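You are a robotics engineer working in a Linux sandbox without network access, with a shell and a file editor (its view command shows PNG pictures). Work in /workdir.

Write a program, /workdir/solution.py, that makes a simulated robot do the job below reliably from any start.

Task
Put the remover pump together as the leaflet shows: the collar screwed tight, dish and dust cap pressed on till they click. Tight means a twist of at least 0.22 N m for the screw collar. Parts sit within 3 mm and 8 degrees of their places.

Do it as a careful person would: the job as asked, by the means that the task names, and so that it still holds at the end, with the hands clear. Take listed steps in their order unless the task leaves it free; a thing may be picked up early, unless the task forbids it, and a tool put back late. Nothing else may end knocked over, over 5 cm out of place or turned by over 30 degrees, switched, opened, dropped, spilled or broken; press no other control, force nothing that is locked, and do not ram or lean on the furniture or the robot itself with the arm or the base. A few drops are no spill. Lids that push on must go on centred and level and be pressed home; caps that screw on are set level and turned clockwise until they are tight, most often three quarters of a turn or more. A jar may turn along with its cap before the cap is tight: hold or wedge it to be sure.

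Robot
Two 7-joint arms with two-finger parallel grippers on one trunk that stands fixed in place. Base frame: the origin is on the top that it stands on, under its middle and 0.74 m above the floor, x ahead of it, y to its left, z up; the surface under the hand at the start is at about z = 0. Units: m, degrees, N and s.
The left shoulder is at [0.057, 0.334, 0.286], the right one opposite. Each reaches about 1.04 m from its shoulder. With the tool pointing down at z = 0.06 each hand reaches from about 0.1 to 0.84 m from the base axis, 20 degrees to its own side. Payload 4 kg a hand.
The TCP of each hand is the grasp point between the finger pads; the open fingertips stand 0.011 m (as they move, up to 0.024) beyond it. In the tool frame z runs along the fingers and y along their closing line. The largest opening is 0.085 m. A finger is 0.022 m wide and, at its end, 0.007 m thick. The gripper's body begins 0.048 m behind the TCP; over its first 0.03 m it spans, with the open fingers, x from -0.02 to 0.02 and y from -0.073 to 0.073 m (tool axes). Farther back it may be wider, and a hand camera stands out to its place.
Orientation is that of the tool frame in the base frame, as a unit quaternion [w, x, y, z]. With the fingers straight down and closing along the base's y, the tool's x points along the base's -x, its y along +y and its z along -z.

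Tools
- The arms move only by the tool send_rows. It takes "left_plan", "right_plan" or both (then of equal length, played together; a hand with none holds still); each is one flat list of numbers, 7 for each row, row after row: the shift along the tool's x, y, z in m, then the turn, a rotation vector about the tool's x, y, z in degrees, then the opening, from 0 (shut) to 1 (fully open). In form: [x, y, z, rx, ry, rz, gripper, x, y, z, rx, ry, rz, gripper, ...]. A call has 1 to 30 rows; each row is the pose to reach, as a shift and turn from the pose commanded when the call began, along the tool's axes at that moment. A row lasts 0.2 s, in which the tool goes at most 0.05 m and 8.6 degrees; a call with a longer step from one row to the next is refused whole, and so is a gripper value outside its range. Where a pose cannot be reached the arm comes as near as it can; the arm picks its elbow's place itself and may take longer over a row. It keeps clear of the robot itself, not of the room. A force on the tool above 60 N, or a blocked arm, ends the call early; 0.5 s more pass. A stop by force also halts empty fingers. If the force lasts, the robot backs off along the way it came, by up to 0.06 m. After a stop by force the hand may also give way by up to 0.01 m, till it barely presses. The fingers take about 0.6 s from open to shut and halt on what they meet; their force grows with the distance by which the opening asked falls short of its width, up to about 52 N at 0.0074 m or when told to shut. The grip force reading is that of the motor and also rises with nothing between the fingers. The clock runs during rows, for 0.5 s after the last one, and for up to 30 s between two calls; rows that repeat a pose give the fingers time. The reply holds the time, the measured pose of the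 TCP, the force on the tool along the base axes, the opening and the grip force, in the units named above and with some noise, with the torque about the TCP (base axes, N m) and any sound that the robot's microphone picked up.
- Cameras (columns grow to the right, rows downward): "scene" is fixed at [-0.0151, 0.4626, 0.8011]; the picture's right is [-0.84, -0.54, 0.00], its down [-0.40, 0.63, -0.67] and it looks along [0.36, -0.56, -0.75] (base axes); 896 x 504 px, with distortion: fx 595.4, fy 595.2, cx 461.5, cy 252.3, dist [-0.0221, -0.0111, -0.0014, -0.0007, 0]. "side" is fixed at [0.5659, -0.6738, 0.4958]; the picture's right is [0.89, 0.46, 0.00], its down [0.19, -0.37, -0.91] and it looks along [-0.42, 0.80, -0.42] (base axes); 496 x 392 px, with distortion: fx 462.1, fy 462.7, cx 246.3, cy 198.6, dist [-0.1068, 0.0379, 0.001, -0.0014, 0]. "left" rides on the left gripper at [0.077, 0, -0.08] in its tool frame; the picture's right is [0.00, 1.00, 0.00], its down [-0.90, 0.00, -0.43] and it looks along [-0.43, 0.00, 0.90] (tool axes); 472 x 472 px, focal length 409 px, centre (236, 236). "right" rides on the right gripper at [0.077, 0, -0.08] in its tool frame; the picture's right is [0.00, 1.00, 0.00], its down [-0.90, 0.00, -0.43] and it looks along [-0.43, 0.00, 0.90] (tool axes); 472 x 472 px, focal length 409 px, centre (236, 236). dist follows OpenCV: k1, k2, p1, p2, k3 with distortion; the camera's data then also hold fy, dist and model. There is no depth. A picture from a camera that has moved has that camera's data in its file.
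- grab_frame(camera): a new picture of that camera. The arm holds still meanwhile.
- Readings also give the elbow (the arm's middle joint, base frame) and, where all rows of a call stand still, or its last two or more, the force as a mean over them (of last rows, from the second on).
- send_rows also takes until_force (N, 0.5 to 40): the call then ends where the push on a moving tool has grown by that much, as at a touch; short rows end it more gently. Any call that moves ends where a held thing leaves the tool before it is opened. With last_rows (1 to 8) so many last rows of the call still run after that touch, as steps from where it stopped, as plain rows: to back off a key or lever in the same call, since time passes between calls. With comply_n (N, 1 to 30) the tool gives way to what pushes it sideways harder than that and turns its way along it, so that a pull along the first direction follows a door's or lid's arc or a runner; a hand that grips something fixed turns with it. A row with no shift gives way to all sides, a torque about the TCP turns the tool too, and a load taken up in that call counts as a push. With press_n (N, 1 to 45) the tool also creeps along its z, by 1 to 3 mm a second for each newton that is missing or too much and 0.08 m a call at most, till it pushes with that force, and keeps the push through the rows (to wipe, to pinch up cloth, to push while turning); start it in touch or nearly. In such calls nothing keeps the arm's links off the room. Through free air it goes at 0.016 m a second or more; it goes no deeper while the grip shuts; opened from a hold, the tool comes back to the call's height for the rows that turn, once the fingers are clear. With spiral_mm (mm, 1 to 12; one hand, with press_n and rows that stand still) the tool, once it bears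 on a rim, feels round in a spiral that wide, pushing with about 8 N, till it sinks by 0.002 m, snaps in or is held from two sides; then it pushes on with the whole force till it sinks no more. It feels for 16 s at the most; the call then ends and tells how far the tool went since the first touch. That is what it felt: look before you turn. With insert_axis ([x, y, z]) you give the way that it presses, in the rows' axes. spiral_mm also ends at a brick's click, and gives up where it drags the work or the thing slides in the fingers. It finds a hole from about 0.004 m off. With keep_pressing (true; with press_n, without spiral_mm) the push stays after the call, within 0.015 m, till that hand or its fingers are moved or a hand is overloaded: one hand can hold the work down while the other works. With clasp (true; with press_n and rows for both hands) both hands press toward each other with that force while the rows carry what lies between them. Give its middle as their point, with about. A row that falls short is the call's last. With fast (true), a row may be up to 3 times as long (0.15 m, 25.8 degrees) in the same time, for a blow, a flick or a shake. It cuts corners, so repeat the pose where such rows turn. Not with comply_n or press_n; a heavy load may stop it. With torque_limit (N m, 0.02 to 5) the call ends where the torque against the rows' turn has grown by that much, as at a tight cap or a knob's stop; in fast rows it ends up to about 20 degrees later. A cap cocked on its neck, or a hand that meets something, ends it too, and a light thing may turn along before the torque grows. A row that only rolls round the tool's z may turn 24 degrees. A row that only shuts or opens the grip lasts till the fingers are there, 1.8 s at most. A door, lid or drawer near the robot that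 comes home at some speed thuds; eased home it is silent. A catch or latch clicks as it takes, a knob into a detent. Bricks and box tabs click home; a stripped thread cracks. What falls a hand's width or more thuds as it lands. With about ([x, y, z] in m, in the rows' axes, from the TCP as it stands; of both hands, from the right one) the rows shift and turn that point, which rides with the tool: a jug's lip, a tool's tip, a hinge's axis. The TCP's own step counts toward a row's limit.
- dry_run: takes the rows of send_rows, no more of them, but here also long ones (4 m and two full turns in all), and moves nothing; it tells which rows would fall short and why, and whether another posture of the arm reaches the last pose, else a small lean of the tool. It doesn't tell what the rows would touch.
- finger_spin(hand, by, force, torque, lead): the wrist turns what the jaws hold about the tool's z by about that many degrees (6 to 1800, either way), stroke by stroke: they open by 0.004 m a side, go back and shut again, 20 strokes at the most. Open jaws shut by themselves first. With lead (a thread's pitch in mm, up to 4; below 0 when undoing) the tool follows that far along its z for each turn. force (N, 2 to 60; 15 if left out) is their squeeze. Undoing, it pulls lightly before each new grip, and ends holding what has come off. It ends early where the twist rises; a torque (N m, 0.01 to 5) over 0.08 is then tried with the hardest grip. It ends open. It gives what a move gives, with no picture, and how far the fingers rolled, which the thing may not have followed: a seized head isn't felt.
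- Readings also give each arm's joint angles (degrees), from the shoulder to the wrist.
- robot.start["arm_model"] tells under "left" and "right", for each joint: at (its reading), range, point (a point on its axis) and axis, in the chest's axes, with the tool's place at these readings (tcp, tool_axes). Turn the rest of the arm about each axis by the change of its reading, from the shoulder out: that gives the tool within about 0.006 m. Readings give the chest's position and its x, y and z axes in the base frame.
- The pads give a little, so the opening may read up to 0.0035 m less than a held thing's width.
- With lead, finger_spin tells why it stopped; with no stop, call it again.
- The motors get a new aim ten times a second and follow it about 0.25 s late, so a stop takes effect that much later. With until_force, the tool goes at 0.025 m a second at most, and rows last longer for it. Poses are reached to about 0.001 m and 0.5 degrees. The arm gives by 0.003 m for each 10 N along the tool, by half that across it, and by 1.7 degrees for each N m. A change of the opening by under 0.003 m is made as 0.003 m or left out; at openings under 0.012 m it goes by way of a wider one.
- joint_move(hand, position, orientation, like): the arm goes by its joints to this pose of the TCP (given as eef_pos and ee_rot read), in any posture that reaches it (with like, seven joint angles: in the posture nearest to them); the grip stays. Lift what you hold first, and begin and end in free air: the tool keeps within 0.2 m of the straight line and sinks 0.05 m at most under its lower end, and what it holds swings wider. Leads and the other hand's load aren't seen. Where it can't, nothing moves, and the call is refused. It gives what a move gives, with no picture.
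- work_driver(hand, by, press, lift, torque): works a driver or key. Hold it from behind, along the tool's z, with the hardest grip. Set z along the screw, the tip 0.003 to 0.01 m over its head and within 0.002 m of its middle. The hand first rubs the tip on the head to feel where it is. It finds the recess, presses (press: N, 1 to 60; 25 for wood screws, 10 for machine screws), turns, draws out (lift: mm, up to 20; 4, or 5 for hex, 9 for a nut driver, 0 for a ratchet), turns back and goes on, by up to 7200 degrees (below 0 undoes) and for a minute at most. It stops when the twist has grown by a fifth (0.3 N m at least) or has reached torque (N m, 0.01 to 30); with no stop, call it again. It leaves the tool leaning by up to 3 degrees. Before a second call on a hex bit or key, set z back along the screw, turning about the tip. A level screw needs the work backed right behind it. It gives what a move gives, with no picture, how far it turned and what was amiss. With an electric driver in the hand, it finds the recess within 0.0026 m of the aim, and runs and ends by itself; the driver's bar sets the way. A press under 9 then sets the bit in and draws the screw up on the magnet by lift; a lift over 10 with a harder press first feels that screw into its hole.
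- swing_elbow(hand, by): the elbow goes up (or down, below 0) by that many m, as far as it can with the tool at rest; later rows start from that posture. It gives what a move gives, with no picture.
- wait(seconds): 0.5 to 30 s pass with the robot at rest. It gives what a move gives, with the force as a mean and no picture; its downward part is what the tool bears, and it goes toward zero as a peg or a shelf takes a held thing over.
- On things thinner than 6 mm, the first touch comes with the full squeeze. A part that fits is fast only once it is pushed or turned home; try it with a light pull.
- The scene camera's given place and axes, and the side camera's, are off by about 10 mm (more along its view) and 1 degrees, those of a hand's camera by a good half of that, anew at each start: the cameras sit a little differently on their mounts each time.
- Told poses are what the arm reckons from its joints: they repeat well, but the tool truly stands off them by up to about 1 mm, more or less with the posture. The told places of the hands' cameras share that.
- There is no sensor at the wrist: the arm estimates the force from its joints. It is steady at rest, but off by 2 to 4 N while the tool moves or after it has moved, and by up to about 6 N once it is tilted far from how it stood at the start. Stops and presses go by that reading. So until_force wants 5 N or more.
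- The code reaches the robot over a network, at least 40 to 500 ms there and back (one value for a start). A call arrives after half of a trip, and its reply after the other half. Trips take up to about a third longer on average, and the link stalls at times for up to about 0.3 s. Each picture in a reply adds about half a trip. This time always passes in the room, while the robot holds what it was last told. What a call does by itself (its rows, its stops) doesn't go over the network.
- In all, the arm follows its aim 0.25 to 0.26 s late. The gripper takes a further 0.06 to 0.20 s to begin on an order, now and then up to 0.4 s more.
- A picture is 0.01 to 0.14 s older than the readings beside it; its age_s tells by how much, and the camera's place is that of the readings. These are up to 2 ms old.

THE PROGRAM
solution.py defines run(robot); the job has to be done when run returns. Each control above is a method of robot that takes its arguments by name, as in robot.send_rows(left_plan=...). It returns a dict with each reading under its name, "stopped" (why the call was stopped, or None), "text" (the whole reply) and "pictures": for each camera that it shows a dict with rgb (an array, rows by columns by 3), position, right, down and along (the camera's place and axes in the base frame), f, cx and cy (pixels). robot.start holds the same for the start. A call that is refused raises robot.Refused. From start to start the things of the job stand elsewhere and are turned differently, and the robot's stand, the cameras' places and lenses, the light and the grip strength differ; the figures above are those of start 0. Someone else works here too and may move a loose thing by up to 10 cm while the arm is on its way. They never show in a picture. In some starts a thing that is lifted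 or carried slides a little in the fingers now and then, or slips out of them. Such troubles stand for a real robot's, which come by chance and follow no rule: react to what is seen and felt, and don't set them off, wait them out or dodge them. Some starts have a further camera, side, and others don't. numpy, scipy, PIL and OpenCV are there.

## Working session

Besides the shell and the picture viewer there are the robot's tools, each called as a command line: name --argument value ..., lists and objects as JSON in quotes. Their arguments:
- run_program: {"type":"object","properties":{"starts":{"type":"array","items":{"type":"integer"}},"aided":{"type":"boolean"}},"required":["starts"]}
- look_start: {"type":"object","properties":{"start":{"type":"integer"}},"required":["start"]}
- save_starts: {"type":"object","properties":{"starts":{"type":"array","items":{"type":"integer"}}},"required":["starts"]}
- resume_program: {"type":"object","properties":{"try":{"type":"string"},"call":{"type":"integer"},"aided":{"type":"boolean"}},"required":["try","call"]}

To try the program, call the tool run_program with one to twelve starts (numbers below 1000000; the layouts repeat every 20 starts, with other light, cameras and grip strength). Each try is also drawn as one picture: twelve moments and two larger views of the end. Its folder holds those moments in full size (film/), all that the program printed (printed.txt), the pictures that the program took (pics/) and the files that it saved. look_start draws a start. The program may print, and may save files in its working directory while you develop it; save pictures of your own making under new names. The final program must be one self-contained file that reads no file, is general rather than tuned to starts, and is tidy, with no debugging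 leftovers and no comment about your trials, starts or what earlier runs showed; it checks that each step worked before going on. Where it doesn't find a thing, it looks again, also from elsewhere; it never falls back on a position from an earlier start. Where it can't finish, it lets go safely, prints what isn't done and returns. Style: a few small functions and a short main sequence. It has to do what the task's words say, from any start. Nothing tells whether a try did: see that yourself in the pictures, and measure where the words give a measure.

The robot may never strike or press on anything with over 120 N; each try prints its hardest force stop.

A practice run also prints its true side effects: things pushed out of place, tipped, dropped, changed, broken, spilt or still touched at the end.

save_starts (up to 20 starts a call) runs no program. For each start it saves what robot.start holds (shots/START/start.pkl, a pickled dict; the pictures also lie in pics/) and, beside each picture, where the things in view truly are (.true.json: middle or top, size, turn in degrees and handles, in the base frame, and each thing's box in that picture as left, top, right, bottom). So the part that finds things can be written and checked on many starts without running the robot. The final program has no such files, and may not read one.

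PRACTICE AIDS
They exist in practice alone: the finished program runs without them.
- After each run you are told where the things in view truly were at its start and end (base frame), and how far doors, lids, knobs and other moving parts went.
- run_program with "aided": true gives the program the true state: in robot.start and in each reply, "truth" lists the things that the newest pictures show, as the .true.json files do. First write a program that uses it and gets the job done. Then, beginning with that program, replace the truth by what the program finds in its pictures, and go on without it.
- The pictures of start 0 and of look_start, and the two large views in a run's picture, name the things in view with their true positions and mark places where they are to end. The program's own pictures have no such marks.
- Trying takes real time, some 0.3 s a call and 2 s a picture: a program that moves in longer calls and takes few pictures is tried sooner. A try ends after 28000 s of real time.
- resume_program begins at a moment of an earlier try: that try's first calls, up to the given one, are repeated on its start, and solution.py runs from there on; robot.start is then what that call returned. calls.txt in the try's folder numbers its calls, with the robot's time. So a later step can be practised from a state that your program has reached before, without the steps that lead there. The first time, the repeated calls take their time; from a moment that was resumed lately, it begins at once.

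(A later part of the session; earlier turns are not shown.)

```bash
cd /workdir && cat src/a_geometry.py src/b_shapes.py src/c_fit.py
```

```text
"""Puts the remover pump together: seal, barrel, spring, plunger, screw collar, dish and dust cap.

Things are found and measured by fitting models of their edges to the hand cameras' pictures. Each part is taken
from above, handed over first if it lies on its side, lined up with the bottle by sight and lowered by feel.
"""
import itertools
from collections import namedtuple

import cv2
import numpy as np
from scipy.spatial.transform import Rotation

MM = 0.001
X, Y, Z = np.eye(3)


class Mishap(Exception):
    """Something did not go as planned, and the step is worth another try."""


# ---------------------------------------------------------------- poses (4 x 4 matrices)

def unit(v):
    return np.asarray(v, float) / np.linalg.norm(v, axis=-1, keepdims=True)


def frame(place=(0, 0, 0), axes=np.eye(3)):
    pose = np.eye(4)
    pose[:3, :3], pose[:3, 3] = axes, place
    return pose


def turn(vector):
    """The pose that turns by a rotation vector in degrees."""
    return frame(axes=Rotation.from_rotvec(vector, degrees=True).as_matrix())


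def turn_of(pose):
    return Rotation.from_matrix(pose[:3, :3]).as_rotvec(degrees=True)


def inverse(pose):
    return frame(-pose[:3, 3] @ pose[:3, :3], pose[:3, :3].T)


def carry(pose, points):
    return np.asarray(points) @ pose[:3, :3].T + pose[:3, 3]


def angle(a, b):
    return np.degrees(np.arccos(np.clip(unit(a) @ unit(b), -1, 1)))


def swing(a, b):
    """The shortest turn that takes direction a to direction b."""
    normal = np.cross(a, b)
    return turn(angle(a, b) * unit(normal if np.linalg.norm(normal) > 1e-9 else np.cross(a, [.6, .7, .1])))


def upright(pose, place):
    """The pose at another place, with its z swung up by the shortest way."""
    return frame(place) @ swing(pose[:3, 2], Z) @ frame(axes=pose[:3, :3])


def downward(place, yaw=0, tilt=(0, 0, 0)):
    """A tool pose with the fingers pointing down, then turned by a yaw and tilted by a rotation vector."""
    return frame(place) @ turn(tilt) @ turn(Z * yaw) @ turn(Y * 180)


# ---------------------------------------------------------------- shapes

def circle(radius, height, spacing):
    a = np.linspace(0, 2 * np.pi, max(8, int(2 * np.pi * radius / spacing)), endpoint=False)
    return np.c_[radius * np.cos(a), radius * np.sin(a), height + 0 * a]


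class Round:
    """A turned thing, given by sections of (radius, height) corners in mm. Its origin is the middle of its foot."""

    def __init__(self, *sections):
        self.sections = [np.array(section, float) for section in sections]
        self.sides = [side for s in self.sections for side in zip(s * MM, np.roll(s, -1, 0) * MM)]
        self.radius, self.height = np.vstack(self.sections).max(0) * MM
        self.solid = np.zeros((560, 120), np.uint8)
        for section in self.sections:
            cv2.fillPoly(self.solid, [np.int32((section + (0, 2)) * 4)], 1)
        self.solid = cv2.erode(self.solid, np.ones((3, 3), np.uint8))
        self.skin = np.vstack([circle(*place, 4 * MM) for a, b in self.sides if a[0] + b[0] > 0
                               for place in np.linspace(a, b, 2 * int(np.linalg.norm(b - a) / .004) + 3)[1::2]])

    def joined(self, other, height):
        return Round(*self.sections, *(section + (0, height / MM) for section in other.sections))

    def hides(self, points, eye):
        ray = points + np.cumsum(np.linspace(.5, 3.5, 60))[:, None, None] * MM * unit(eye - points)
        radius = np.minimum(np.hypot(ray[..., 0], ray[..., 1]) * 4000, 119)
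        return self.solid[np.int32(np.clip(ray[..., 2] * 4000 + 8, 0, 559) + .5), np.int32(radius + .5)].any(0)

    def edges(self, eye, spacing):
        """Points and tangents of the rims and flanks that are seen from the eye."""
        far, bearing = np.hypot(eye[0], eye[1]) + 1e-9, np.arctan2(eye[1], eye[0])
        points, tangents = [], []
        for (r0, h0), (r1, h1) in self.sides:
            if r0 > 0:
                points.append(circle(r0, h0, spacing))
                tangents.append(unit(np.cross(Z, points[-1])))
            count = int((h1 - h0) / spacing)
            cosine = (r0 + (r1 - r0) / (h1 - h0) * (eye[2] - h0)) / far if count > 0 else 1
            for a in (bearing + np.arccos(cosine), bearing - np.arccos(cosine)) if abs(cosine) < 1 else ():
                ends = np.array([[r * np.cos(a), r * np.sin(a), h] for r, h in ((r0, h0), (r1, h1))])
                points.append(np.linspace(*ends, 2 * count + 1)[1::2])
                tangents.append(np.tile(unit(ends[1] - ends[0]), (count, 1)))
        points, tangents = np.vstack(points), np.vstack(tangents)
        seen = ~self.hides(points, eye)
        return points[seen], tangents[seen]


class Lines:
    """A thing that is known by some of its edges, given as polylines in mm."""

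    def __init__(self, *polylines):
        self.segments = [np.array(pair) * MM for line in polylines for pair in zip(line, line[1:])]

    def hides(self, points, eye):
        return np.zeros(len(points), bool)

    def edges(self, eye, spacing):
        runs = [np.linspace(a, b, 2 * int(np.linalg.norm(b - a) / spacing / 2) + 3)[1::2] for a, b in self.segments]
        return np.vstack(runs), np.vstack([np.tile(unit(b - a), (len(run), 1)) for run, (a, b) in zip(runs, self.segments)])


def oblong(x, y, z, half_x, half_y):
    return [(x + i * half_x, y + j * half_y, z) for i, j in ((1, 1), (1, -1), (-1, -1), (-1, 1), (1, 1))]


def block(low, high, spacing):
    """Points that fill a box, given in mm."""
    steps = [np.linspace(a, b, int(np.ceil((b - a) / spacing)) + 1) for a, b in zip(low, high)]
    return np.array(list(itertools.product(*steps))) * MM


def gripper_boxes(width):
    """The fingers, their links, the body and the camera as boxes (low and high corner) in the tool frame."""
    tip, pad = fingertip(width) / MM, width / 2 / MM
    finger = [[(-11, pad, tip - 38), (11, pad + 8, tip)], [(-11, pad + 6, tip - 45), (11, pad + 16, tip - 18)],
              [(-14, pad + 6, tip - 60), (14, pad + 31, tip - 34)], [(-20, min(pad, 12), -200), (20, pad + 31, tip - 42)]]
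    body = [[(-20, -68, -200), (20, 68, -48)], [(-55, -48, -330), (48, 48, -72)], [(30, -25, -200), (100, 25, -64)]]
    return np.sort(np.vstack([finger, np.array(finger) * (1, -1, 1), body]), axis=1) * MM


def gripper_points(width):
    boxes = gripper_boxes(width)[:, None]
    return (boxes[..., 0, :] + block((0, 0, 0), (5, 5, 5), 1) / 5 / MM * (boxes[..., 1, :] - boxes[..., 0, :])).reshape(-1, 3)


def gaps(tool, width, points):
    """How far each of the gripper's boxes stays from the points."""
    boxes, local = np.float32(gripper_boxes(width)), np.float32(carry(inverse(tool), points))
    outside = np.maximum(np.maximum(boxes[:, :1] - local, local - boxes[:, 1:]), 0)
    return np.sqrt(np.einsum("bpk,bpk->bp", outside, outside).min(1, initial=1))


def fingertip(width):
    """How far the fingertips stand beyond the TCP at an opening."""
    return np.sqrt(.057 ** 2 - (width / 2 - .0055) ** 2) - .0326


BOTTLE = Round([(0, 0), (26, 0), (27, 1.3), (27, 55.8), (18.2, 61), (19, 77.8), (12.2, 77.8), (12.2, 81), (10.8, 81),
                (10.8, 58), (0, 58)])
SEAL = Round([(13.6, 0), (18.4, 0), (18.4, 4), (13.6, 4)])
BARREL = Round([(0, 0), (2.4, 0), (2.5, 38.6), (10.3, 46), (10.3, 75), (18, 75), (18, 77.7), (10.3, 77.7), (10.2, 87.2),
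                (8.5, 87.2), (7.7, 55), (0, 55)])
SPRING = Round([(5.3, 0), *((6.6, height) for height in np.linspace(0, 28, 9)), (5.3, 28)])
PLUNGER = Round([(0, 0), (7, .5), (7.1, 9.2), (3.9, 9.2), (3.9, 30), (2.8, 32), (0, 32)])
COLLAR = Round([(20, 0), (23.4, 0), (23.5, 20.8), (21.1, 21.1), (20.3, 30.8), (4.4, 30.8), (4.6, 28.5), (20, 28.5)])
DISH = Round([(0, 0), (19.5, 0), (19.5, 15), (18.1, 15), (0, 9)])
CAP = Round([(22, 0), (24, 0), (24, 38.2), (22.6, 40), (0, 40), (0, 38), (22, 38)])

# The work board with its holders and the seal's bar, about its middle; the leaflet, about the middle of its lower edge.
BOARD = Lines(oblong(0, 0, 10, 86, 226), oblong(40, 94.6, 74, 15, 15.2), oblong(40, 174.7, 18, 14, 14))
BOARD_LEVELS = (((0, 0), (90, 230), 10), ((-40, 90), (7, 22), 18))
BOARD_SOLID = np.vstack([block((25, 79, 10), (55, 110, 74), 5), block((26, 161, 10), (54, 189, 18), 5),
                         Lines(oblong(0, 0, 5, 90, 230)).edges(None, 4 * MM)[0]])
LEAFLET = Lines([(65, -210, 113), (0, -210, 0), (0, 210, 0), (65, 210, 113)],
                *([(3, y, 5), (65, y, 113)] for y in (-123, -41, 41, 123)))
LEAFLET_SOLID = carry(turn(Y * 30), block((0, -220, 0), (0, 220, 306), 8))


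# ---------------------------------------------------------------- measuring in pictures

def sample(image, pixels):
    return cv2.remap(image, np.float32(pixels), None, cv2.INTER_LINEAR, borderMode=cv2.BORDER_REPLICATE)


def doubled(directions):
    """Directions with their angle doubled, so that an edge reads the same from both of its sides."""
    x, y = directions[..., 0], directions[..., 1]
    return np.stack([x * x - y * y, 2 * x * y], -1)


class View:
    """A hand camera's picture. The mount corrects the camera's told pose and is shared by all of its views."""

    def __init__(self, picture, mount, tool, width):
        self.lab = cv2.cvtColor(cv2.GaussianBlur(picture["rgb"].astype(np.float32) / 255, (0, 0), .6), cv2.COLOR_RGB2Lab)
        self.tint = self.lab - np.median(self.lab[self.lab[..., 0] >= np.percentile(self.lab[..., 0], 80)], 0)
        axes = Rotation.from_matrix(np.c_[picture["right"], picture["down"], picture["along"]]).as_matrix()
        self.told, self.mount, self.tool = frame(picture["position"], axes), mount, tool
        self.focal, self.centre = picture["f"], np.array([picture["cx"], picture["cy"]]) - .5
        self.fingers = gripper_boxes(width)[:8] + np.array([[-MM], [MM]]) / 2
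        slopes = np.stack(np.gradient(self.lab, axis=(1, 0)), -1)
        energy = cv2.GaussianBlur((slopes ** 2).sum((2, 3)), (0, 0), .8)
        self.grain = cv2.GaussianBlur(doubled(slopes).sum(2), (0, 0), .8) / (energy[..., None] + 5)

    @property
    def pose(self):
        return self.told @ self.mount

    def project(self, points):
        local = carry(inverse(self.pose), points)
        return local[..., :2] / np.maximum(local[..., 2:], MM) * self.focal + self.centre

    def shows(self, points):
        """Which points are inside the picture and not behind the fingers."""
        eye = carry(inverse(self.tool), self.pose[:3, 3])
        reach = (self.fingers[:, :, None] - eye) / (carry(inverse(self.tool), points) - eye + 1e-9)
        behind = (np.maximum(reach.min(1).max(2), 0) < np.minimum(reach.max(1).min(2), 1)).any(0)
        return (np.abs(self.project(points) - self.centre) < self.centre - 4).all(1) & ~behind

    def outline(self, shape, pose, others=()):
        """A thing's edges that neither it nor the others hide: places, pixels and normals in the picture."""
        eye = self.pose[:3, 3]
        points, tangents = shape.edges(carry(inverse(pose), eye), 2 * MM)
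        points, ahead = carry(pose, points), carry(pose, points + tangents * 1e-4)
        seen = self.shows(points)
        for other, where in others:
            seen &= ~other.hides(carry(inverse(where), points), carry(inverse(where), eye))
        seen &= np.abs((unit(points - eye) * unit(ahead - points)).sum(1)) < .8
        pixels = self.project(points[seen])
        along = self.project(ahead[seen]) - pixels + 1e-12
        return points[seen], pixels, unit(along[:, ::-1] * (1, -1))

    def nearest_edges(self, pixels, normals, reach):
        """How far along each normal the likeliest edge lies (pixels), and its strength from 0 to 1."""
        offsets = np.arange(-reach - 1.5, reach + 1.6, .5)
        grid, side = pixels[:, None] + offsets[:, None] * normals[:, None], normals[:, None, ::-1] * (1, -1)
        colours = sum(sample(self.lab, grid + k * side) for k in (-1, 0, 1)) / 3
        slope = np.linalg.norm(colours[:, 3:] - colours[:, :-3], axis=2)
        before, here, after, offsets = slope[:, :-2], slope[:, 1:-1], slope[:, 2:], offsets[1:-4] + .75
        strength = np.where((here >= before) & (here > after), here ** 2 / (here ** 2 + 16), 0)
        pick = np.arange(len(pixels)), (strength * np.exp(-(offsets / reach) ** 2)).argmax(1)
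        fine = .25 * (after - before)[pick] / np.maximum((2 * here - before - after)[pick], 1e-6)
        return offsets[pick[1]] + np.clip(fine, -.25, .25), strength[pick]

    def best_shift(self, pixels, normals, reach):
        """Like nearest_edges, for the one shift in the picture that suits the whole outline best."""
        shifts = np.mgrid[-reach:reach + 1:2, -reach:reach + 1:2].reshape(2, -1).T
        match = (sample(cv2.GaussianBlur(self.grain, (0, 0), 1.2), pixels + shifts[:, None]) * doubled(normals)).sum(2)
        best = (match.mean(1) * np.exp(-(shifts ** 2).sum(1) / reach ** 2 / 4)).argmax()
        return normals @ shifts[best], np.maximum(match[best], 0)

    def sensitivity(self, points, normals):
        """Pixels along each normal for each metre that its point moves."""
        local = carry(inverse(self.pose), points)
        rate = np.c_[normals, -(normals * local[:, :2]).sum(1) / local[:, 2]] * self.focal / local[:, 2:]
        return rate @ self.pose[:3, :3].T


def nudged(pose, step, pivot):
    """The pose after a small shift and a turn (radians) about a pivot."""
    return frame(pivot + step[:3]) @ turn(np.degrees(step[3:])) @ frame(-pivot) @ pose


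def play(sideways, upward, tilt, yaw=1e-3):
    """How far a fit may move a thing, in mm and degrees."""
    return np.r_[np.array([sideways, sideways, upward]) * MM, np.radians([tilt, tilt, yaw])] + 1e-7


def fit(things, views, reaches=(5, 4, 3, 2, 2, 1.5), mount=None):
    """Move things (shape, pose, play), and a camera's mount if given, till their edges meet those that are seen."""
    size = 6 * len(things) + 6
    freedom = np.concatenate([thing[2] for thing in things] + [play(6, 6, 1, 1) if mount is not None else play(0, 0, 0, 0)])
    placed, moved = [thing[:2] for thing in things], np.zeros(size)
    for reach in reaches:
        rows, misses, weights = [np.zeros((0, size))], [[]], [[]]
        for (k, (shape, pose)), view in itertools.product(enumerate(placed), views):
            points, pixels, normals = view.outline(shape, pose, placed[:k] + placed[k + 1:])
            if len(points) > 5:
                miss, strength = (view.best_shift if reach > 8 else view.nearest_edges)(pixels, normals, reach)
                rate, camera = view.sensitivity(points, normals), view.pose
                row = np.zeros((len(points), size))
                row[:, 6 * k:6 * k + 6] = np.c_[rate, np.cross(points - middle(shape, pose), rate)]
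                row[:, -6:] = -np.c_[rate @ camera[:3, :3], np.cross(points - camera[:3, 3], rate) @ camera[:3, :3]]
                rows.append(row), misses.append(miss), weights.append(strength)
        rows, misses, weights, step = np.vstack(rows), np.concatenate(misses), np.concatenate(weights), np.zeros(size)
        for scale in (reach, reach / 2, reach / 3, reach / 4):
            trust = weights / (1 + ((misses - rows @ step) / scale) ** 2) ** 2 / 4
            step = np.linalg.solve(rows.T * trust @ rows + np.diag(freedom ** -2.), rows.T * trust @ misses - moved / freedom ** 2)
        moved += step
        placed = [(shape, nudged(pose, step[6 * k:6 * k + 6], middle(shape, pose))) for k, (shape, pose) in enumerate(placed)]
        if mount is not None:
            mount[:] = mount @ nudged(np.eye(4), step[-6:], np.zeros(3))
    return [pose for _, pose in placed]


def middle(shape, pose):
    return carry(pose, Z * getattr(shape, "height", 0) / 2)


def agreement(shape, pose, views, others=()):
    """How well a thing's edges are borne out by the pictures, from 0 to 1."""
    matches = [np.zeros(20)]
    for view in views:
        _, pixels, normals = view.outline(shape, pose, others)
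        if len(pixels):
            matches.append((sample(view.grain, pixels[None])[0] * doubled(normals)).sum(1))
    return np.concatenate(matches).mean()
```

```bash
cd /workdir && cat src/d_search.py src/e_hand.py
```

```text
# ---------------------------------------------------------------- searching the table

def plain(view):
    return np.ones(view.lab.shape[:2])


def green(view):
    return view.tint[..., 1] < -7


def pink(view):
    return view.tint[..., 1] > 15


def dark(view):
    return view.tint[..., 0] < -1.4 * view.lab[..., 0]


def blue(view):
    """Small blue patches."""
    mask = np.uint8(view.tint[..., 2] < -14)
    return mask > cv2.dilate(cv2.erode(mask, np.ones((21, 21))), np.ones((45, 45)))


class Chart:
    """The edges near a colour that several views from above agree on, as maps of the table at each height."""
    CELL, CORNER, SIZE, BORDER = 2 * MM, np.array([.07, -.5]), np.array([270, 500]), 130
    PLACES = CORNER + np.moveaxis(np.indices(SIZE), 0, -1) * CELL

    def __init__(self, views, colour=plain, blur=1.3):
        self.views, self.levels, self.fields = views, {}, []
        for view in views:
            size = view.lab.shape[1::-1]
            pixels = np.mgrid[2:size[0]:4, 2:size[1]:4].T
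            rays = np.dstack([(pixels - view.centre) / view.focal, np.ones(pixels.shape[:2])])
            clear = cv2.resize(np.float32(view.shows(carry(view.pose, rays.reshape(-1, 3)))).reshape(rays.shape[:2]), size)
            near = cv2.dilate(np.float32(colour(view)), np.ones((5, 5)))
            grain = cv2.GaussianBlur(view.grain * near[..., None], (0, 0), blur) * clear[..., None]
            c, s = doubled(unit(view.pose[:2, 0]))
            self.fields.append(np.float32(np.dstack([grain @ [c, s], grain @ [s, -c], clear])))

    def level(self, k):
        """Two maps of edge direction, 4 k mm above the table."""
        if k not in self.levels:
            cells = np.array([[1, 1], [3, 1], [3, 3], [1, 3]]) * self.SIZE / 4
            corners, total = np.c_[self.CORNER + cells * self.CELL, np.full(4, 4 * k * MM)], 0
            for view, field in zip(self.views, self.fields):
                warp = cv2.getPerspectiveTransform(np.float32(view.project(corners)), np.float32(cells[:, ::-1]))
                total = total + cv2.warpPerspective(field, warp, self.SIZE[::-1].tolist())
            self.levels[k] = [np.pad(total[..., c] / (total[..., 2] + .5), self.BORDER) for c in (0, 1)]
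        return self.levels[k]

    def shifted(self, layer, point):
        """What a bordered map holds under a point of a thing, for each place of that thing."""
        i, j = round(point[0] / self.CELL) + self.BORDER, round(point[1] / self.CELL) + self.BORDER
        return layer[i:i + self.SIZE[0], j:j + self.SIZE[1]]

    def relief(self, floor, points):
        """A bordered map of the heights that a thing could rest on."""
        heights, cells = np.float32(floor(self.PLACES)), np.int32((points[:, :2] - self.CORNER) / self.CELL + .5)
        inside = ((cells >= 0) & (cells < self.SIZE)).all(1)
        np.maximum.at(heights, tuple(cells[inside].T), points[inside, 2])
        return np.pad(cv2.erode(cv2.dilate(heights, np.ones((5, 5))), np.ones((7, 7))), self.BORDER)

    def score(self, shape, rest, relief):
        """How well a thing that rests this way matches at each place; zero where it would float or sink in."""
        points, tangents = shape.edges(carry(inverse(rest), Z * .4), 3 * MM)
        weights, score = -doubled(tangents @ rest[:3, :3].T), np.zeros(self.SIZE, np.float32)
        for point, pair in zip(carry(rest, points), weights / (np.linalg.norm(weights, axis=1).sum() + 5)):
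            for layer, weight in zip(self.level(round(point[2] / 4 / MM)), pair):
                cv2.scaleAdd(self.shifted(layer, point), weight, score, score)
        if relief is None:
            return score
        skin = carry(rest, shape.skin)
        low = skin[np.argsort(skin[:, 2])[:len(skin) // 2]]
        lift = np.max([self.shifted(relief, point) - float(point[2]) for point in low[::len(low) // 24]], 0)
        return score * (np.abs(lift) < 4 * MM)

    def candidates(self, shape, rests, relief=None):
        """Poses of a thing at different places, the likeliest first."""
        best, which = np.zeros(self.SIZE, np.float32), np.zeros(self.SIZE, int)
        for k, rest in enumerate(rests):
            score = self.score(shape, rest, relief)
            which[score > best], best = k, np.maximum(best, score)
        peaks = sorted(zip(*np.nonzero((best == cv2.dilate(best, np.ones((7, 7)))) & (best > 0))), key=lambda cell: -best[cell])
        return (frame([*self.PLACES[cell], 0]) @ rests[which[cell]] for cell in peaks)


def resting(shape, tilts, floors=(0, .01)):
    """Poses of a thing about the origin, at each tilt in all directions, with its lowest point on each floor."""
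    poses = []
    for tilt in tilts:
        lever = shape.height / 2 * np.sin(np.radians(tilt)) + shape.radius * (.2 if 0 < tilt < 180 else 0)
        for bearing in np.linspace(0, 360, int(8 * np.sqrt(lever / MM)) + 1, endpoint=False):
            pose = turn(Z * bearing) @ turn(Y * tilt) @ frame(-Z * shape.height / 2)
            poses += [frame(Z * (floor - carry(pose, shape.skin)[:, 2].min())) @ pose for floor in floors]
    return poses


def distinctness(shape, pose, views, others):
    """A thing's agreement, less what a pattern that runs on to both sides of it would give as well."""
    def beside(way):
        return min(agreement(shape, pose @ frame(sign * 2.5 * shape.radius * way), views, others) for sign in (1, -1))
    return agreement(shape, pose, views, others) - max(0, beside(Y), beside(X if abs(pose[2, 2]) > .7 else Z))


# ---------------------------------------------------------------- the hands

FULL_WIDTH = 0.085
GIVE = 0.3 * MM       # how far the arm yields along the tool for each newton
SPLAY = 0.06 * MM     # and how far that moves the tool away from its shoulder


class Hand:
    """One arm. Its aim is the pose last commanded; held is the pose of its load in the tool frame."""

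    def __init__(self, robot, name):
        self.robot, self.name, self.readings, self.side = robot, name, dict(robot.start), 1 if name == "left" else -1
        self.shoulder, self.rest = np.array([.057, self.side * .334, .286]), downward([.3, self.side * .62, .34], self.side * 160)
        self.aim, self.opening, self.mount = self.pose, FULL_WIDTH, np.eye(4)
        self.load = self.held = self.grip = None
        self.snapped = False

    def reading(self, key):
        return np.array(self.readings[f"{self.name}_{key}"])

    @property
    def pose(self):
        return frame(self.reading("eef_pos"), Rotation.from_quat(np.roll(self.reading("ee_rot"), -1)).as_matrix())

    @property
    def width(self):
        return float(self.reading("grip_width"))

    def look(self):
        return View(self.robot.grab_frame(camera=self.name)["pictures"][self.name], self.mount, self.pose, self.width)

    def wrist(self, pose):
        """From the shoulder to the wrist."""
        return carry(pose, -.31 * Z) - self.shoulder

    def posture(self, pose):
        """A pose's tilt, its yaw within the wrist's range, and how far that is wound from the middle of the range."""
        tilt, wrist = swing(-Z, pose[:3, 2]), self.wrist(pose)
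        centre = np.degrees(np.arctan2(wrist[1], wrist[0])) + self.side * 145
        wound = (turn_of(inverse(tilt) @ pose @ turn(Y * 180))[2] - centre + 180) % 360 - 180
        return turn_of(tilt), centre + wound, wound

    def strain(self, pose):
        """A cost that rises as a pose nears the arm's limits, or is a long turn away."""
        span, (_, yaw, wound) = np.linalg.norm(self.wrist(pose)), self.posture(pose)
        excess = np.array([(.36 - span) / .04, (span - .62) / .025, (abs(wound) - 100) / 14])
        return (np.maximum(excess, 0) ** 2).sum() + abs(yaw - self.posture(self.aim)[1]) / 300

    def path(self, goals, stride, sweep):
        """Poses on straight lines through the goals, turning the way that the wrist allows."""
        marks, poses = [np.hstack([pose[:3, 3], *self.posture(pose)[:2]]) for pose in (self.aim, *goals)], []
        for start, end in zip(marks, marks[1:]):
            way = end - start
            count = max(np.linalg.norm(way[:3]) / stride, (np.linalg.norm(way[3:6]) + abs(way[6])) / sweep)
            poses += [downward(s[:3], s[6], s[3:6]) for s in np.linspace(start, end, int(np.ceil(count)) + 1)[1:]]
        return poses or [goals[-1]]

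    def plan(self, poses):
        """The rows that lead through the poses."""
        rows, last = [], np.zeros(3)
        for step in inverse(self.aim) @ np.array(poses):
            vector = turn_of(step)
            last = vector - 360 * unit(vector) if np.linalg.norm(vector - last) > 200 else vector
            rows += [*step[:3, 3], *last, self.opening / FULL_WIDTH]
        return {self.name + "_plan": [float(number) for number in rows]}

    def reaches(self, *goals):
        return "would fall short" not in self.robot.dry_run(**self.plan(self.path(goals, .2, 40)))["text"]

    def send(self, poses, **options):
        """One call of rows. Tells whether it ran to its end, and keeps the aim in step with the measured pose."""
        self.readings = self.robot.send_rows(**self.plan(poses), **options)
        self.snapped |= "snap" in self.readings["text"] or "click" in self.readings["text"]
        miss = inverse(poses[-1]) @ self.pose
        arrived = not self.readings["stopped"] and np.linalg.norm(miss[:3, 3]) < 4 * MM and np.linalg.norm(turn_of(miss)) < 3
        self.aim = poses[-1] @ frame(.3 * miss[:3, 3]) @ turn(.3 * turn_of(miss)) if arrived else self.pose
        return arrived

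    def move(self, *goals, stride=.04, **options):
        poses = self.path(goals, stride, 8.2)
        arrived = all(self.send(poses[k:k + 20], **options) for k in range(0, len(poses), 20))
        if self.load and self.width < self.opening + 1.5 * MM:
            self.load.pose = None
            self.load = None
            raise Mishap("a part slipped out of the fingers")
        return arrived

    def go(self, *goals, **options):
        if not self.move(*goals, **options):
            raise Mishap("the arm was stopped on its way")

    def set_jaws(self, opening):
        self.opening = min(max(opening, 0), FULL_WIDTH)
        self.send([self.aim] * 4)

    def roll(self, by, step, **options):
        """Turn about the tool's z, clockwise seen from above."""
        return self.send([self.aim @ turn(Z * a) for a in np.linspace(0, by, int(abs(by) / step) + 2)[1:]], **options)

    def press(self, force):
        """Build up a push along the tool, drawing in against the arm's splay."""
        inward = -unit(self.wrist(self.aim) * (1, 1, 0)) * SPLAY * max(force - self.reading("force")[2], 0)
        self.send([frame(inward * min(k / 4, 1)) @ self.aim for k in range(1, 10)], press_n=force)

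    def ease(self):
        """Take a push off again."""
        force = 0 if self.readings["stopped"] else max(self.reading("force")[2] - 3, 0)
        outward = unit(self.wrist(self.aim) * (1, 1, 0)) * SPLAY
        self.send([frame((outward + Z * GIVE) * force * k / 2) @ self.aim for k in (1, 2)])
        self.aim = self.pose

    def unfold(self):
        """From any start, rise and go by the joints to the resting place, in the posture that all else starts from."""
        self.send([frame(Z * .04 * k) @ self.aim for k in (1, 2)])
        self.readings = self.robot.joint_move(
            hand=self.name, position=self.rest[:3, 3].tolist(), like=[-50, 8, 0, 100, 0, 70, 70],
            orientation=np.roll(Rotation.from_matrix(self.rest[:3, :3]).as_quat(), 1).tolist())
        self.aim = self.pose
```

```bash
cd /workdir && cat src/f_scene.py
```

```text
# ---------------------------------------------------------------- the scene

# A way to hold a part, in mm and degrees: the pitch of the tool (0 from the top, 90 from the side, 180 from the foot),
# the height of the pads on the part, its width there, how far the fingertips reach past, and the offset from its axis.
Grip = namedtuple("Grip", "pitch height width depth offset", defaults=(5, 0))
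Option = namedtuple("Option", "cost hand tool opening grip held", defaults=(None, None))

CLOSE_UP = (16, 8, 5, 3, 2, 2, 1.5)
MARGINS = np.array([7, 9, 12, 14] * 2 + [20] * 3) * MM


class Thing:
    """Something on the table. Its pose is None while that is unknown; sure is the agreement that proves it."""

    def __init__(self, name, shape, rests, colour=plain, sure=.3, solid=None):
        self.name, self.shape, self.rests, self.colour, self.sure, self.solid = name, shape, rests, colour, sure, solid
        self.pose = None

    def points(self):
        return carry(self.pose, self.shape.skin if self.solid is None else self.solid)

    def freedom(self, pose):
        """How far a fit may move it: what stands flat stays flat."""
        if self.solid is not None:
            return play(6, 0, 0, 2)
        return play(4, .3, 0) if abs(pose[2, 2]) > .99999 else play(4, 2, 6, 6)


class Part(Thing):
    """Heights are those of its foot over the bottle's foot: where it lands, where it is home, and where it is now."""

    def __init__(self, name, shape, colour, rests, grips, lands, seat, squeeze=4, slack=12, push=0, finish=None, sure=.3):
        super().__init__(name, shape, rests, colour, sure)
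        self.grips, self.push, self.finish = grips, push, finish
        self.lands, self.seat, self.squeeze, self.slack = np.array([lands, seat, squeeze, slack]) * MM
        self.height, self.fast = None, finish is None

    def is_home(self):
        return self.fast and self.height is not None and abs(self.height - self.seat) < 1.5 * MM


class Scene:
    """What is known of the table, and how the hands move over it."""

    def __init__(self, robot, parts):
        self.hands, self.parts, self.surveys = (Hand(robot, "left"), Hand(robot, "right")), parts, 0
        self.hand = None
        headings = [turn(Z * yaw) for yaw in np.arange(-30, 31, 1.5)]
        self.board = Thing("work board", BOARD, headings, solid=BOARD_SOLID)
        self.leaflet = Thing("leaflet", LEAFLET, headings, solid=LEAFLET_SOLID, sure=.25)
        self.bottle = Thing("bottle", BOTTLE, resting(BOTTLE, [0]), green)

    def floor(self, points):
        """The height of the table, the board or the bar under each point."""
        local, height = (points[..., :2] - self.board.pose[:2, 3]) @ self.board.pose[:2, :2] / MM, 0
        for centre, half, level in BOARD_LEVELS:
            height = np.where((np.abs(local - centre) < half).all(-1), level * MM, height)
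        return height

    def things(self):
        """All that stands by itself, the easiest to tell apart first."""
        loose = [part for part in self.parts if part.height is None and all(hand.load is not part for hand in self.hands)]
        return [self.board, self.bottle, self.leaflet, *sorted(loose, key=lambda part: (part.colour is plain, -len(part.shape.skin)))]

    def known(self, *but):
        return [thing for thing in self.things() if thing.pose is not None and thing not in but]

    def obstacles(self, *but):
        return np.vstack([thing.points() for thing in self.known(*but)])

    def stack(self, but=None):
        """The shape of the bottle with the parts that are on it."""
        return Round(*BOTTLE.sections, *(section + (0, part.height / MM) for part in self.parts
                                         if part.height is not None and part is not but for section in part.shape.sections))

    # -- seeing

    def measure(self, thing, views, reaches=CLOSE_UP):
        """Refine a thing's pose, or forget it if the pictures don't bear it out."""
        pose = fit([(thing.shape, thing.pose, thing.freedom(thing.pose))], views, reaches)[0]
        others = [(other.shape, other.pose) for other in self.known(thing)]
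        thing.pose = pose if agreement(thing.shape, pose, views, others) > thing.sure else None
        return thing.pose is not None

    def search(self, thing, views):
        """Find a thing anywhere that is not taken up by the others."""
        chart = Chart([view for view in views if view.pose[2, 2] < -.98], thing.colour, 1.3 if thing.solid is None else 3)
        relief = chart.relief(self.floor, self.obstacles()) if thing.solid is None else None
        poses = chart.candidates(thing.shape, thing.rests, relief)
        if thing is self.leaflet:
            poses = (pose for pose in poses if (inverse(self.board.pose) @ pose)[0, 3] > .11)
        poses = [fit([(thing.shape, pose, thing.freedom(pose))], views)[0] for pose in itertools.islice(poses, 5)]
        others = [(other.shape, other.pose) for other in self.known()]
        merits = [(distinctness if thing.solid is None else agreement)(thing.shape, pose, views, others) for pose in poses]
        thing.pose = poses[np.argmax(merits)] if max(merits, default=0) > thing.sure else None

    def calibrate(self, hand, views):
        """Correct a camera's mount, so that its views of the board and the bottle agree with each other."""
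        board = next(Chart(views[:3], plain, 3).candidates(BOARD, self.board.rests))
        hand.mount[:] = np.eye(4)
        self.board.pose = fit([(BOARD, board, play(10, 0, 0, 3))], views, (30, 14, 6, 4, 3, 2, 2), hand.mount)[0]

    def overhead(self, hand, spots):
        """Pictures straight down, from spots given for the left hand."""
        self.use(hand)
        views = []
        for x, y in spots:
            self.travel(hand, downward([x, hand.side * y, .265], hand.side * 90, X * hand.side * -25.5))
            views.append(hand.look())
        return views

    def survey(self):
        """Look the table over with both hands, each time from other spots, and bring all poses up to date."""
        shift, first, seen = np.array([(0, 0), (-.04, -.05), (.06, -.03), (0, .05)][self.surveys % 4]), not self.surveys, {}
        self.surveys += 1
        for hand in self.hands:
            hand.set_jaws(FULL_WIDTH)
            seen[hand] = self.overhead(hand, np.array([(.31, .37), (.34, .24), (.30, .11)]) + shift)
            for x, yaw in ((.27, 0), (.34, 180)) if first else ():
                hand.go(downward([x, hand.side * .05, .2], hand.side * yaw))
                seen[hand].append(hand.look())
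            if first:
                self.calibrate(hand, seen[hand])
        self.update(sum(seen.values(), []))
        for hand in self.hands if first else ():
            fit([(thing.shape, thing.pose, thing.freedom(thing.pose)) for thing in self.known()], seen[hand], mount=hand.mount)

    def update(self, views):
        for thing in self.known():
            self.measure(thing, views, (6, 4, 3, 2, 1.5))
        for thing in self.things():
            if thing.pose is None:
                self.search(thing, views)
            if self.board.pose is None:
                raise Mishap("the work board is not to be seen")

    # -- moving

    def route(self, hand, goal):
        """The way to a goal, with the fingers and their load passing over everything."""
        hang = np.linalg.norm(carry(hand.held, hand.load.shape.skin), axis=1).max() if hand.load else 0
        height = max(.16, self.bottle.shape.height + .03 + max(hang, .025))
        return [frame(Z * max(height - pose[2, 3], 0)) @ pose for pose in (hand.aim, goal)] + [goal]

    def travel(self, hand, goal):
        hand.go(*self.route(hand, goal))

    def use(self, hand):
        """Give the table to one hand, or to none."""
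        if self.hand not in (None, hand):
            self.travel(self.hand, self.hand.rest)
        self.hand = hand

    def best(self, options, obstacles, back):
        """The option with the most room and the least strain that its arm can reach, coming in along the tool."""
        def cost(option):
            hand, tool = option.hand, option.tool
            near = obstacles[np.linalg.norm(obstacles - carry(tool, -.08 * Z), axis=1) < .17]
            crowding = (np.maximum(3 - 3 * gaps(tool, option.opening, near) / MARGINS, 0) ** 3).sum()
            return option.cost + crowding + hand.strain(tool) + hand.strain(tool @ frame(-Z * back)) / 2
        ranked = sorted(options, key=cost)
        for option in ranked[:40:3]:
            if option.hand.reaches(*self.route(option.hand, option.tool @ frame(-Z * back)), option.tool):
                return option
        raise Mishap("no hand can reach there")
```

```bash
cd /workdir && cat src/g_steps.py src/z_main.py
```

```text
# ---------------------------------------------------------------- taking a part

def grasps(part, hand, grips):
    """The ways in which a hand could take a part where it is now."""
    axis = part.pose[:3, 2]
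    pose = frame(part.pose[:3, 3]) @ turn(Z * np.degrees(np.arctan2(axis[1], axis[0]))) @ turn(Y * angle(axis, Z))
    ends = [pose, pose @ frame(Z * part.shape.height) @ turn(Y * 180)] if part.shape in (SEAL, SPRING) else [pose]
    for grip, lean, shy, sign in itertools.product(grips, (0, -12, 12, -24, 24), (0, 2.5), (1, -1)):
        pads = frame(np.array([0, grip.offset, grip.height]) * MM) @ turn(Y * (180 + sign * grip.pitch + lean))
        held = inverse(pads @ frame(Z * ((grip.depth - shy) * MM - fingertip(grip.width * MM))))
        opening = grip.width * MM + part.slack
        if (sign > 0 or grip.pitch == 90) and gaps(inverse(held), opening, part.shape.skin).min() > .6 * MM:
            for end, roll in itertools.product(ends, range(0, 360, 15)):
                cost = abs(lean) / 10 + shy + (6 if grip.pitch else 0)
                yield Option(cost, hand, end @ turn(Z * roll) @ inverse(held), opening, grip, held)


def take(scene, part, option, back):
    """Come in along the tool, correcting the grasp by two looks, and close the fingers on the part."""
    hand, hover, views = option.hand, option.tool @ frame(-Z * back), []
    hand.opening, grasp = option.opening, inverse(part.pose) @ option.tool
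    scene.travel(hand, hover)
    try:
        for distance in (.045, 0):
            views.append(hand.look())
            if not scene.measure(part, views):
                raise Mishap(f"the {part.name} is not where it was")
            goal = part.pose @ grasp @ frame(-Z * distance)
            hand.move(goal, stride=5 * MM, until_force=9)
            if np.linalg.norm(hand.pose[:3, 3] - goal[:3, 3]) > 3 * MM:
                raise Mishap(f"something is in the way to the {part.name}")
        hand.set_jaws(option.grip.width * MM - part.squeeze)
        if abs(hand.width - option.grip.width * MM) > 2.5 * MM:
            hand.set_jaws(option.opening)
            part.pose = None
            raise Mishap(f"the fingers missed the {part.name}")
    except Mishap:
        hand.move(hover)
        raise
    held = inverse(hand.pose) @ part.pose @ grasp @ option.held
    held[1, 3] = option.held[1, 3]
    hand.load, hand.grip = part, option.grip
    hand.held = frame(held[:3, 3]) @ swing(held[:3, 2], held[:3, 2] * (1, 0, 1)) @ frame(axes=held[:3, :3])


def pick(scene, part):
    """Take a part off the table with the hand that suits it best."""
    def clears_floor(option):
        tips = carry(option.tool, np.vstack([gripper_points(width)[:1728:5] for width in (option.opening, option.grip.width * MM)]))
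        return (tips[:, 2] - scene.floor(tips)).min() > 0
    options = [option._replace(cost=option.cost + (angle(option.tool[:3, 2], -Z) / 25) ** 2 + .5 * (hand is not scene.hand))
               for hand in scene.hands for option in grasps(part, hand, part.grips)
               if option.tool[2, 2] < -.78 and hand.strain(option.tool) < 20 and clears_floor(option)]
    option = scene.best(options, scene.obstacles(part), .13)
    scene.use(option.hand)
    take(scene, part, option, .13)


def hand_over(scene, part):
    """Hold the part out with its top towards the other hand, which takes it from there."""
    giver, taker = scene.hands[::scene.hand.side]
    pitch, options = angle(giver.held[:3, 2], -Z), []
    for x, z, bearing, share in itertools.product((.3, .37), (.2, .28), range(60, 121, 15), (.45, .55)):
        towards = turn(Z * taker.side * bearing) @ turn(Y * pitch * share)
        for roll in (0, 180):
            tool = frame([x, 0, z]) @ towards @ turn(Z * roll) @ frame(axes=giver.held[:3, :3].T)
            if tool[1, 2] * taker.side > 0 and tool[2, 2] < .3:
                far = frame([x, 0, z]) @ towards @ turn(Y * 180) @ frame(-Z * .06)
                strain = min(taker.strain(far @ turn(Z * yaw)) for yaw in (0, 180))
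                options.append(Option(strain + 8 * z, giver, tool, giver.width))
    scene.travel(giver, scene.best(options, scene.obstacles(), 0).tool)
    part.pose = giver.pose @ giver.held
    obstacles = np.vstack([scene.obstacles(), carry(giver.pose, gripper_points(giver.width))])
    try:
        take(scene, part, scene.best(list(grasps(part, taker, part.grips[:1])), obstacles, .09), .09)
    except Mishap:
        scene.travel(taker, taker.rest)
        raise
    giver.load = None
    giver.set_jaws(giver.width + .02)
    giver.go(giver.aim @ frame(-Z * .07))
    scene.use(taker)


def fetch(scene, part):
    """Get the part into a hand that holds it from its top."""
    if scene.hand.load is not part:
        if part.pose is None:
            raise Mishap(f"the {part.name} is not to be seen")
        pick(scene, part)
    if scene.hand.grip.pitch:
        hand_over(scene, part)


# ---------------------------------------------------------------- putting it on the bottle

def sight(scene, part, pose, freedom, views):
    """Measure the bottle and a part on or over it in the same pictures. Gives the part's pose and its agreement."""
    bottle, stack = scene.bottle, scene.stack(but=part)
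    bottle.pose, pose = fit([(stack, bottle.pose, play(3, .3, 0)), (part.shape, pose, freedom)], views, CLOSE_UP)
    if agreement(stack, bottle.pose, views, [(part.shape, pose)]) < bottle.sure:
        bottle.pose = None
        raise Mishap("the bottle is not where it was")
    return pose, agreement(part.shape, pose, views, [(stack, bottle.pose)])


def over_bottle(scene, height):
    """The tool pose that holds the load upright at a height on the bottle's axis."""
    hand = scene.hand
    return upright(hand.aim @ hand.held, carry(scene.bottle.pose, Z * height)) @ inverse(hand.held)


def line_up(scene, part):
    """Carry the held part to just above the bottle and centre it there by sight."""
    hand, entry, centre = scene.hand, scene.bottle.shape.height + 8 * MM, scene.bottle.pose[:3, 3]
    options = [Option(0, hand, frame(centre) @ turn(Z * yaw) @ frame(-centre) @ over_bottle(scene, entry), hand.width)
               for yaw in range(0, 360, 15)]
    scene.travel(hand, scene.best(options, scene.obstacles(scene.bottle), 0).tool)
    for _ in range(4):
        pose, seen = sight(scene, part, hand.pose @ hand.held, play(1.5, 1.5, 3), [hand.look()])
        if seen < part.sure:
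            raise Mishap(f"the {part.name} has shifted in the fingers")
        hand.held = inverse(hand.pose) @ pose
        goal = over_bottle(scene, entry)
        miss = np.linalg.norm((goal - hand.pose)[:2, 3]) / MM + angle(pose[:3, 2], Z) / 2
        hand.go(goal)
        if miss < 1.5:
            break


def set_on(scene, part):
    """Lower the held part till it lands, press it if it clicks on, and let go."""
    hand, above = scene.hand, scene.hand.aim
    hand.move(over_bottle(scene, part.lands - 6 * MM), stride=2.5 * MM, until_force=5)
    if (hand.pose @ hand.held - scene.bottle.pose)[2, 3] > part.lands + 2.5 * MM:
        hand.go(above)
        raise Mishap(f"the {part.name} did not go in")
    hand.load, hand.snapped, part.height = None, False, part.lands
    if part.push:
        hand.press(part.push)
        hand.ease()
        part.fast |= hand.snapped
    hand.set_jaws(hand.width + part.slack)


def tips_over_bottle(scene, height, opening, yaw=None):
    """The pose of the upright tool with its fingertips at a height on the bottle's axis."""
    yaw = scene.hand.posture(scene.hand.aim)[1] if yaw is None else yaw
    return downward(carry(scene.bottle.pose, Z * (height + fingertip(opening))), yaw)


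def locate_on_bottle(scene, part, heights, views):
    """Note how high the part sits. One that is askew or gone counts as loose again."""
    pose, seen = max((sight(scene, part, scene.bottle.pose @ frame(Z * height), play(1, 2, 3), views) for height in heights),
                     key=lambda found: found[1])
    place = carry(inverse(scene.bottle.pose), pose[:3, 3])
    level = np.hypot(*place[:2]) < 2.5 * MM and angle(pose[:3, 2], Z) < 6 and place[2] < part.lands + 3 * MM
    part.pose, part.height = pose if seen > part.sure else None, place[2] if seen > part.sure and level else None
    scene.bottle.shape = scene.stack()
    if part.height is None:
        raise Mishap(f"the {part.name} does not sit on the bottle")


def inspect(scene, part):
    """Look at the part on the bottle from the side and from above."""
    hand, views = scene.hand, []
    above = tips_over_bottle(scene, max(scene.stack().height, part.lands + part.shape.height) + .02, hand.opening)
    hand.go(frame(Z * (above - hand.aim)[2, 3]) @ hand.aim)
    hand.opening = max(hand.opening, .05)
    for goal in (above, above @ frame(-X * .06)):
        hand.go(goal)
        views.append(hand.look())
    locate_on_bottle(scene, part, {part.height, part.seat}, views)


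def push_home(scene, part):
    """Press on the part's rim with both fingertips."""
    hand = scene.hand
    hand.opening, hand.snapped = 2 * part.shape.radius - 9 * MM, False
    top = part.height + part.shape.height
    hand.go(tips_over_bottle(scene, top + .02, hand.opening))
    hand.move(tips_over_bottle(scene, top - 5 * MM, hand.opening), stride=2.5 * MM, until_force=5)
    for force in (25, 45):
        if not hand.snapped:
            hand.press(force)
    hand.ease()
    part.fast = True


def screw_tight(scene, part):
    """Turn the collar down stroke by stroke, then tighten it while a hard push keeps the bottle from turning."""
    hand, pitch = scene.hand, 3 * MM
    hand.opening = .062
    for _ in range(10):
        _, yaw, wound = hand.posture(hand.aim)
        hand.go(tips_over_bottle(scene, part.height + .0218, .041))
        hand.roll(wound - 125, 20)
        locate_on_bottle(scene, part, [part.height], [hand.look()])
        hand.go(tips_over_bottle(scene, part.height + .0218, .041))
        hand.set_jaws(.03)
        left = (part.height - part.seat) / pitch * 360
        if left > 140:
            hand.press(20)
            hand.roll(min(left - 70, 250), 15, press_n=20)
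            part.height -= min(left - 70, 250) / 360 * pitch
        else:
            part.fast = tighten(hand)
        hand.ease()
        hand.set_jaws(.062)
        if part.fast:
            return


def tighten(hand):
    """Turn on in short steps till the twist has been high twice running."""
    hand.press(44)
    idle, high = hand.reading("moment")[2], 0
    for _ in range(8):
        hand.roll(30, 5, press_n=44, torque_limit=.45)
        tripped = "torque" in str(hand.readings["stopped"])
        high = high + 1 if tripped or hand.reading("moment")[2] - idle > .32 else 0
        if high == 2:
            return True
        if tripped:
            hand.press(44)
    return False


# ---------------------------------------------------------------- the job

def pump_parts():
    """The parts in the leaflet's order."""
    return [
        Part("seal", SEAL, dark, resting(SEAL, [0], (0, .01, .018)) + resting(SEAL, [18]), [Grip(0, 5.5, 10, 5, 13.2)],
             lands=80, seat=78, squeeze=3, slack=8, finish=push_home),
        Part("barrel", BARREL, plain, resting(BARREL, [68, 77, 86, 94]), [Grip(0, 84, 20), Grip(90, 60, 20, 8)], lands=7, seat=7),
        Part("spring", SPRING, plain, resting(SPRING, [0, 90]), [Grip(0, 23, 13.3), Grip(90, 4, 13.3)], lands=83.5, seat=56, sure=.12),
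        Part("plunger", PLUNGER, blue, resting(PLUNGER, [0, 97]), [Grip(0, 25, 8), Grip(90, 4.6, 14.2, 4.5)], lands=84, seat=84),
        Part("collar", COLLAR, pink, resting(COLLAR, [0, 18, 90, 180]), [Grip(0, 13, 47), Grip(90, 5, 47, 8), Grip(180, 7, 47)],
             lands=75.5, seat=66.5, squeeze=8, finish=screw_tight),
        Part("dish", DISH, plain, resting(DISH, [0, 22, 180]), [Grip(0, 10, 39), Grip(180, 4, 39)],
             lands=109.5, seat=107.5, squeeze=8, push=24, finish=push_home),
        Part("cap", CAP, plain, resting(CAP, [0, 16, 90, 180]), [Grip(0, 27, 48), Grip(90, 6, 48, 8), Grip(180, 10, 48)],
             lands=89, seat=87, squeeze=8, push=24, finish=push_home),
    ]


def recover(scene):
    """Find out afresh how things stand. A hand with a load only looks for the bottle."""
    hand, bottle = scene.hand, scene.bottle
    if hand is None or hand.load is None:
        scene.survey()
    elif bottle.pose is None:
        scene.search(bottle, scene.overhead(hand, [(.3, .15), (.33, .03), (.3, -.09)]))
    if bottle.pose is None:
        raise Mishap("the bottle is not to be seen")


def fit_part(scene, part):
    """Put one part in its place and check it there, trying again after a mishap."""
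    unsure = not scene.surveys
    for _ in range(10):
        try:
            if unsure:
                recover(scene)
                unsure = False
            if part.height is None:
                fetch(scene, part)
                line_up(scene, part)
                set_on(scene, part)
            elif part.finish:
                part.finish(scene, part)
            inspect(scene, part)
            if part.is_home():
                return True
        except Mishap as mishap:
            print(f"{part.name}: {mishap}")
            unsure = True
    return False


def run(robot):
    scene = Scene(robot, pump_parts())
    for hand in scene.hands:
        hand.unfold()
    done = list(itertools.takewhile(lambda part: fit_part(scene, part), scene.parts))
    scene.use(None)
    left = [part.name for part in scene.parts if part not in done]
    print("Not done: " + ", ".join(left) if left else "The pump is assembled.")
```

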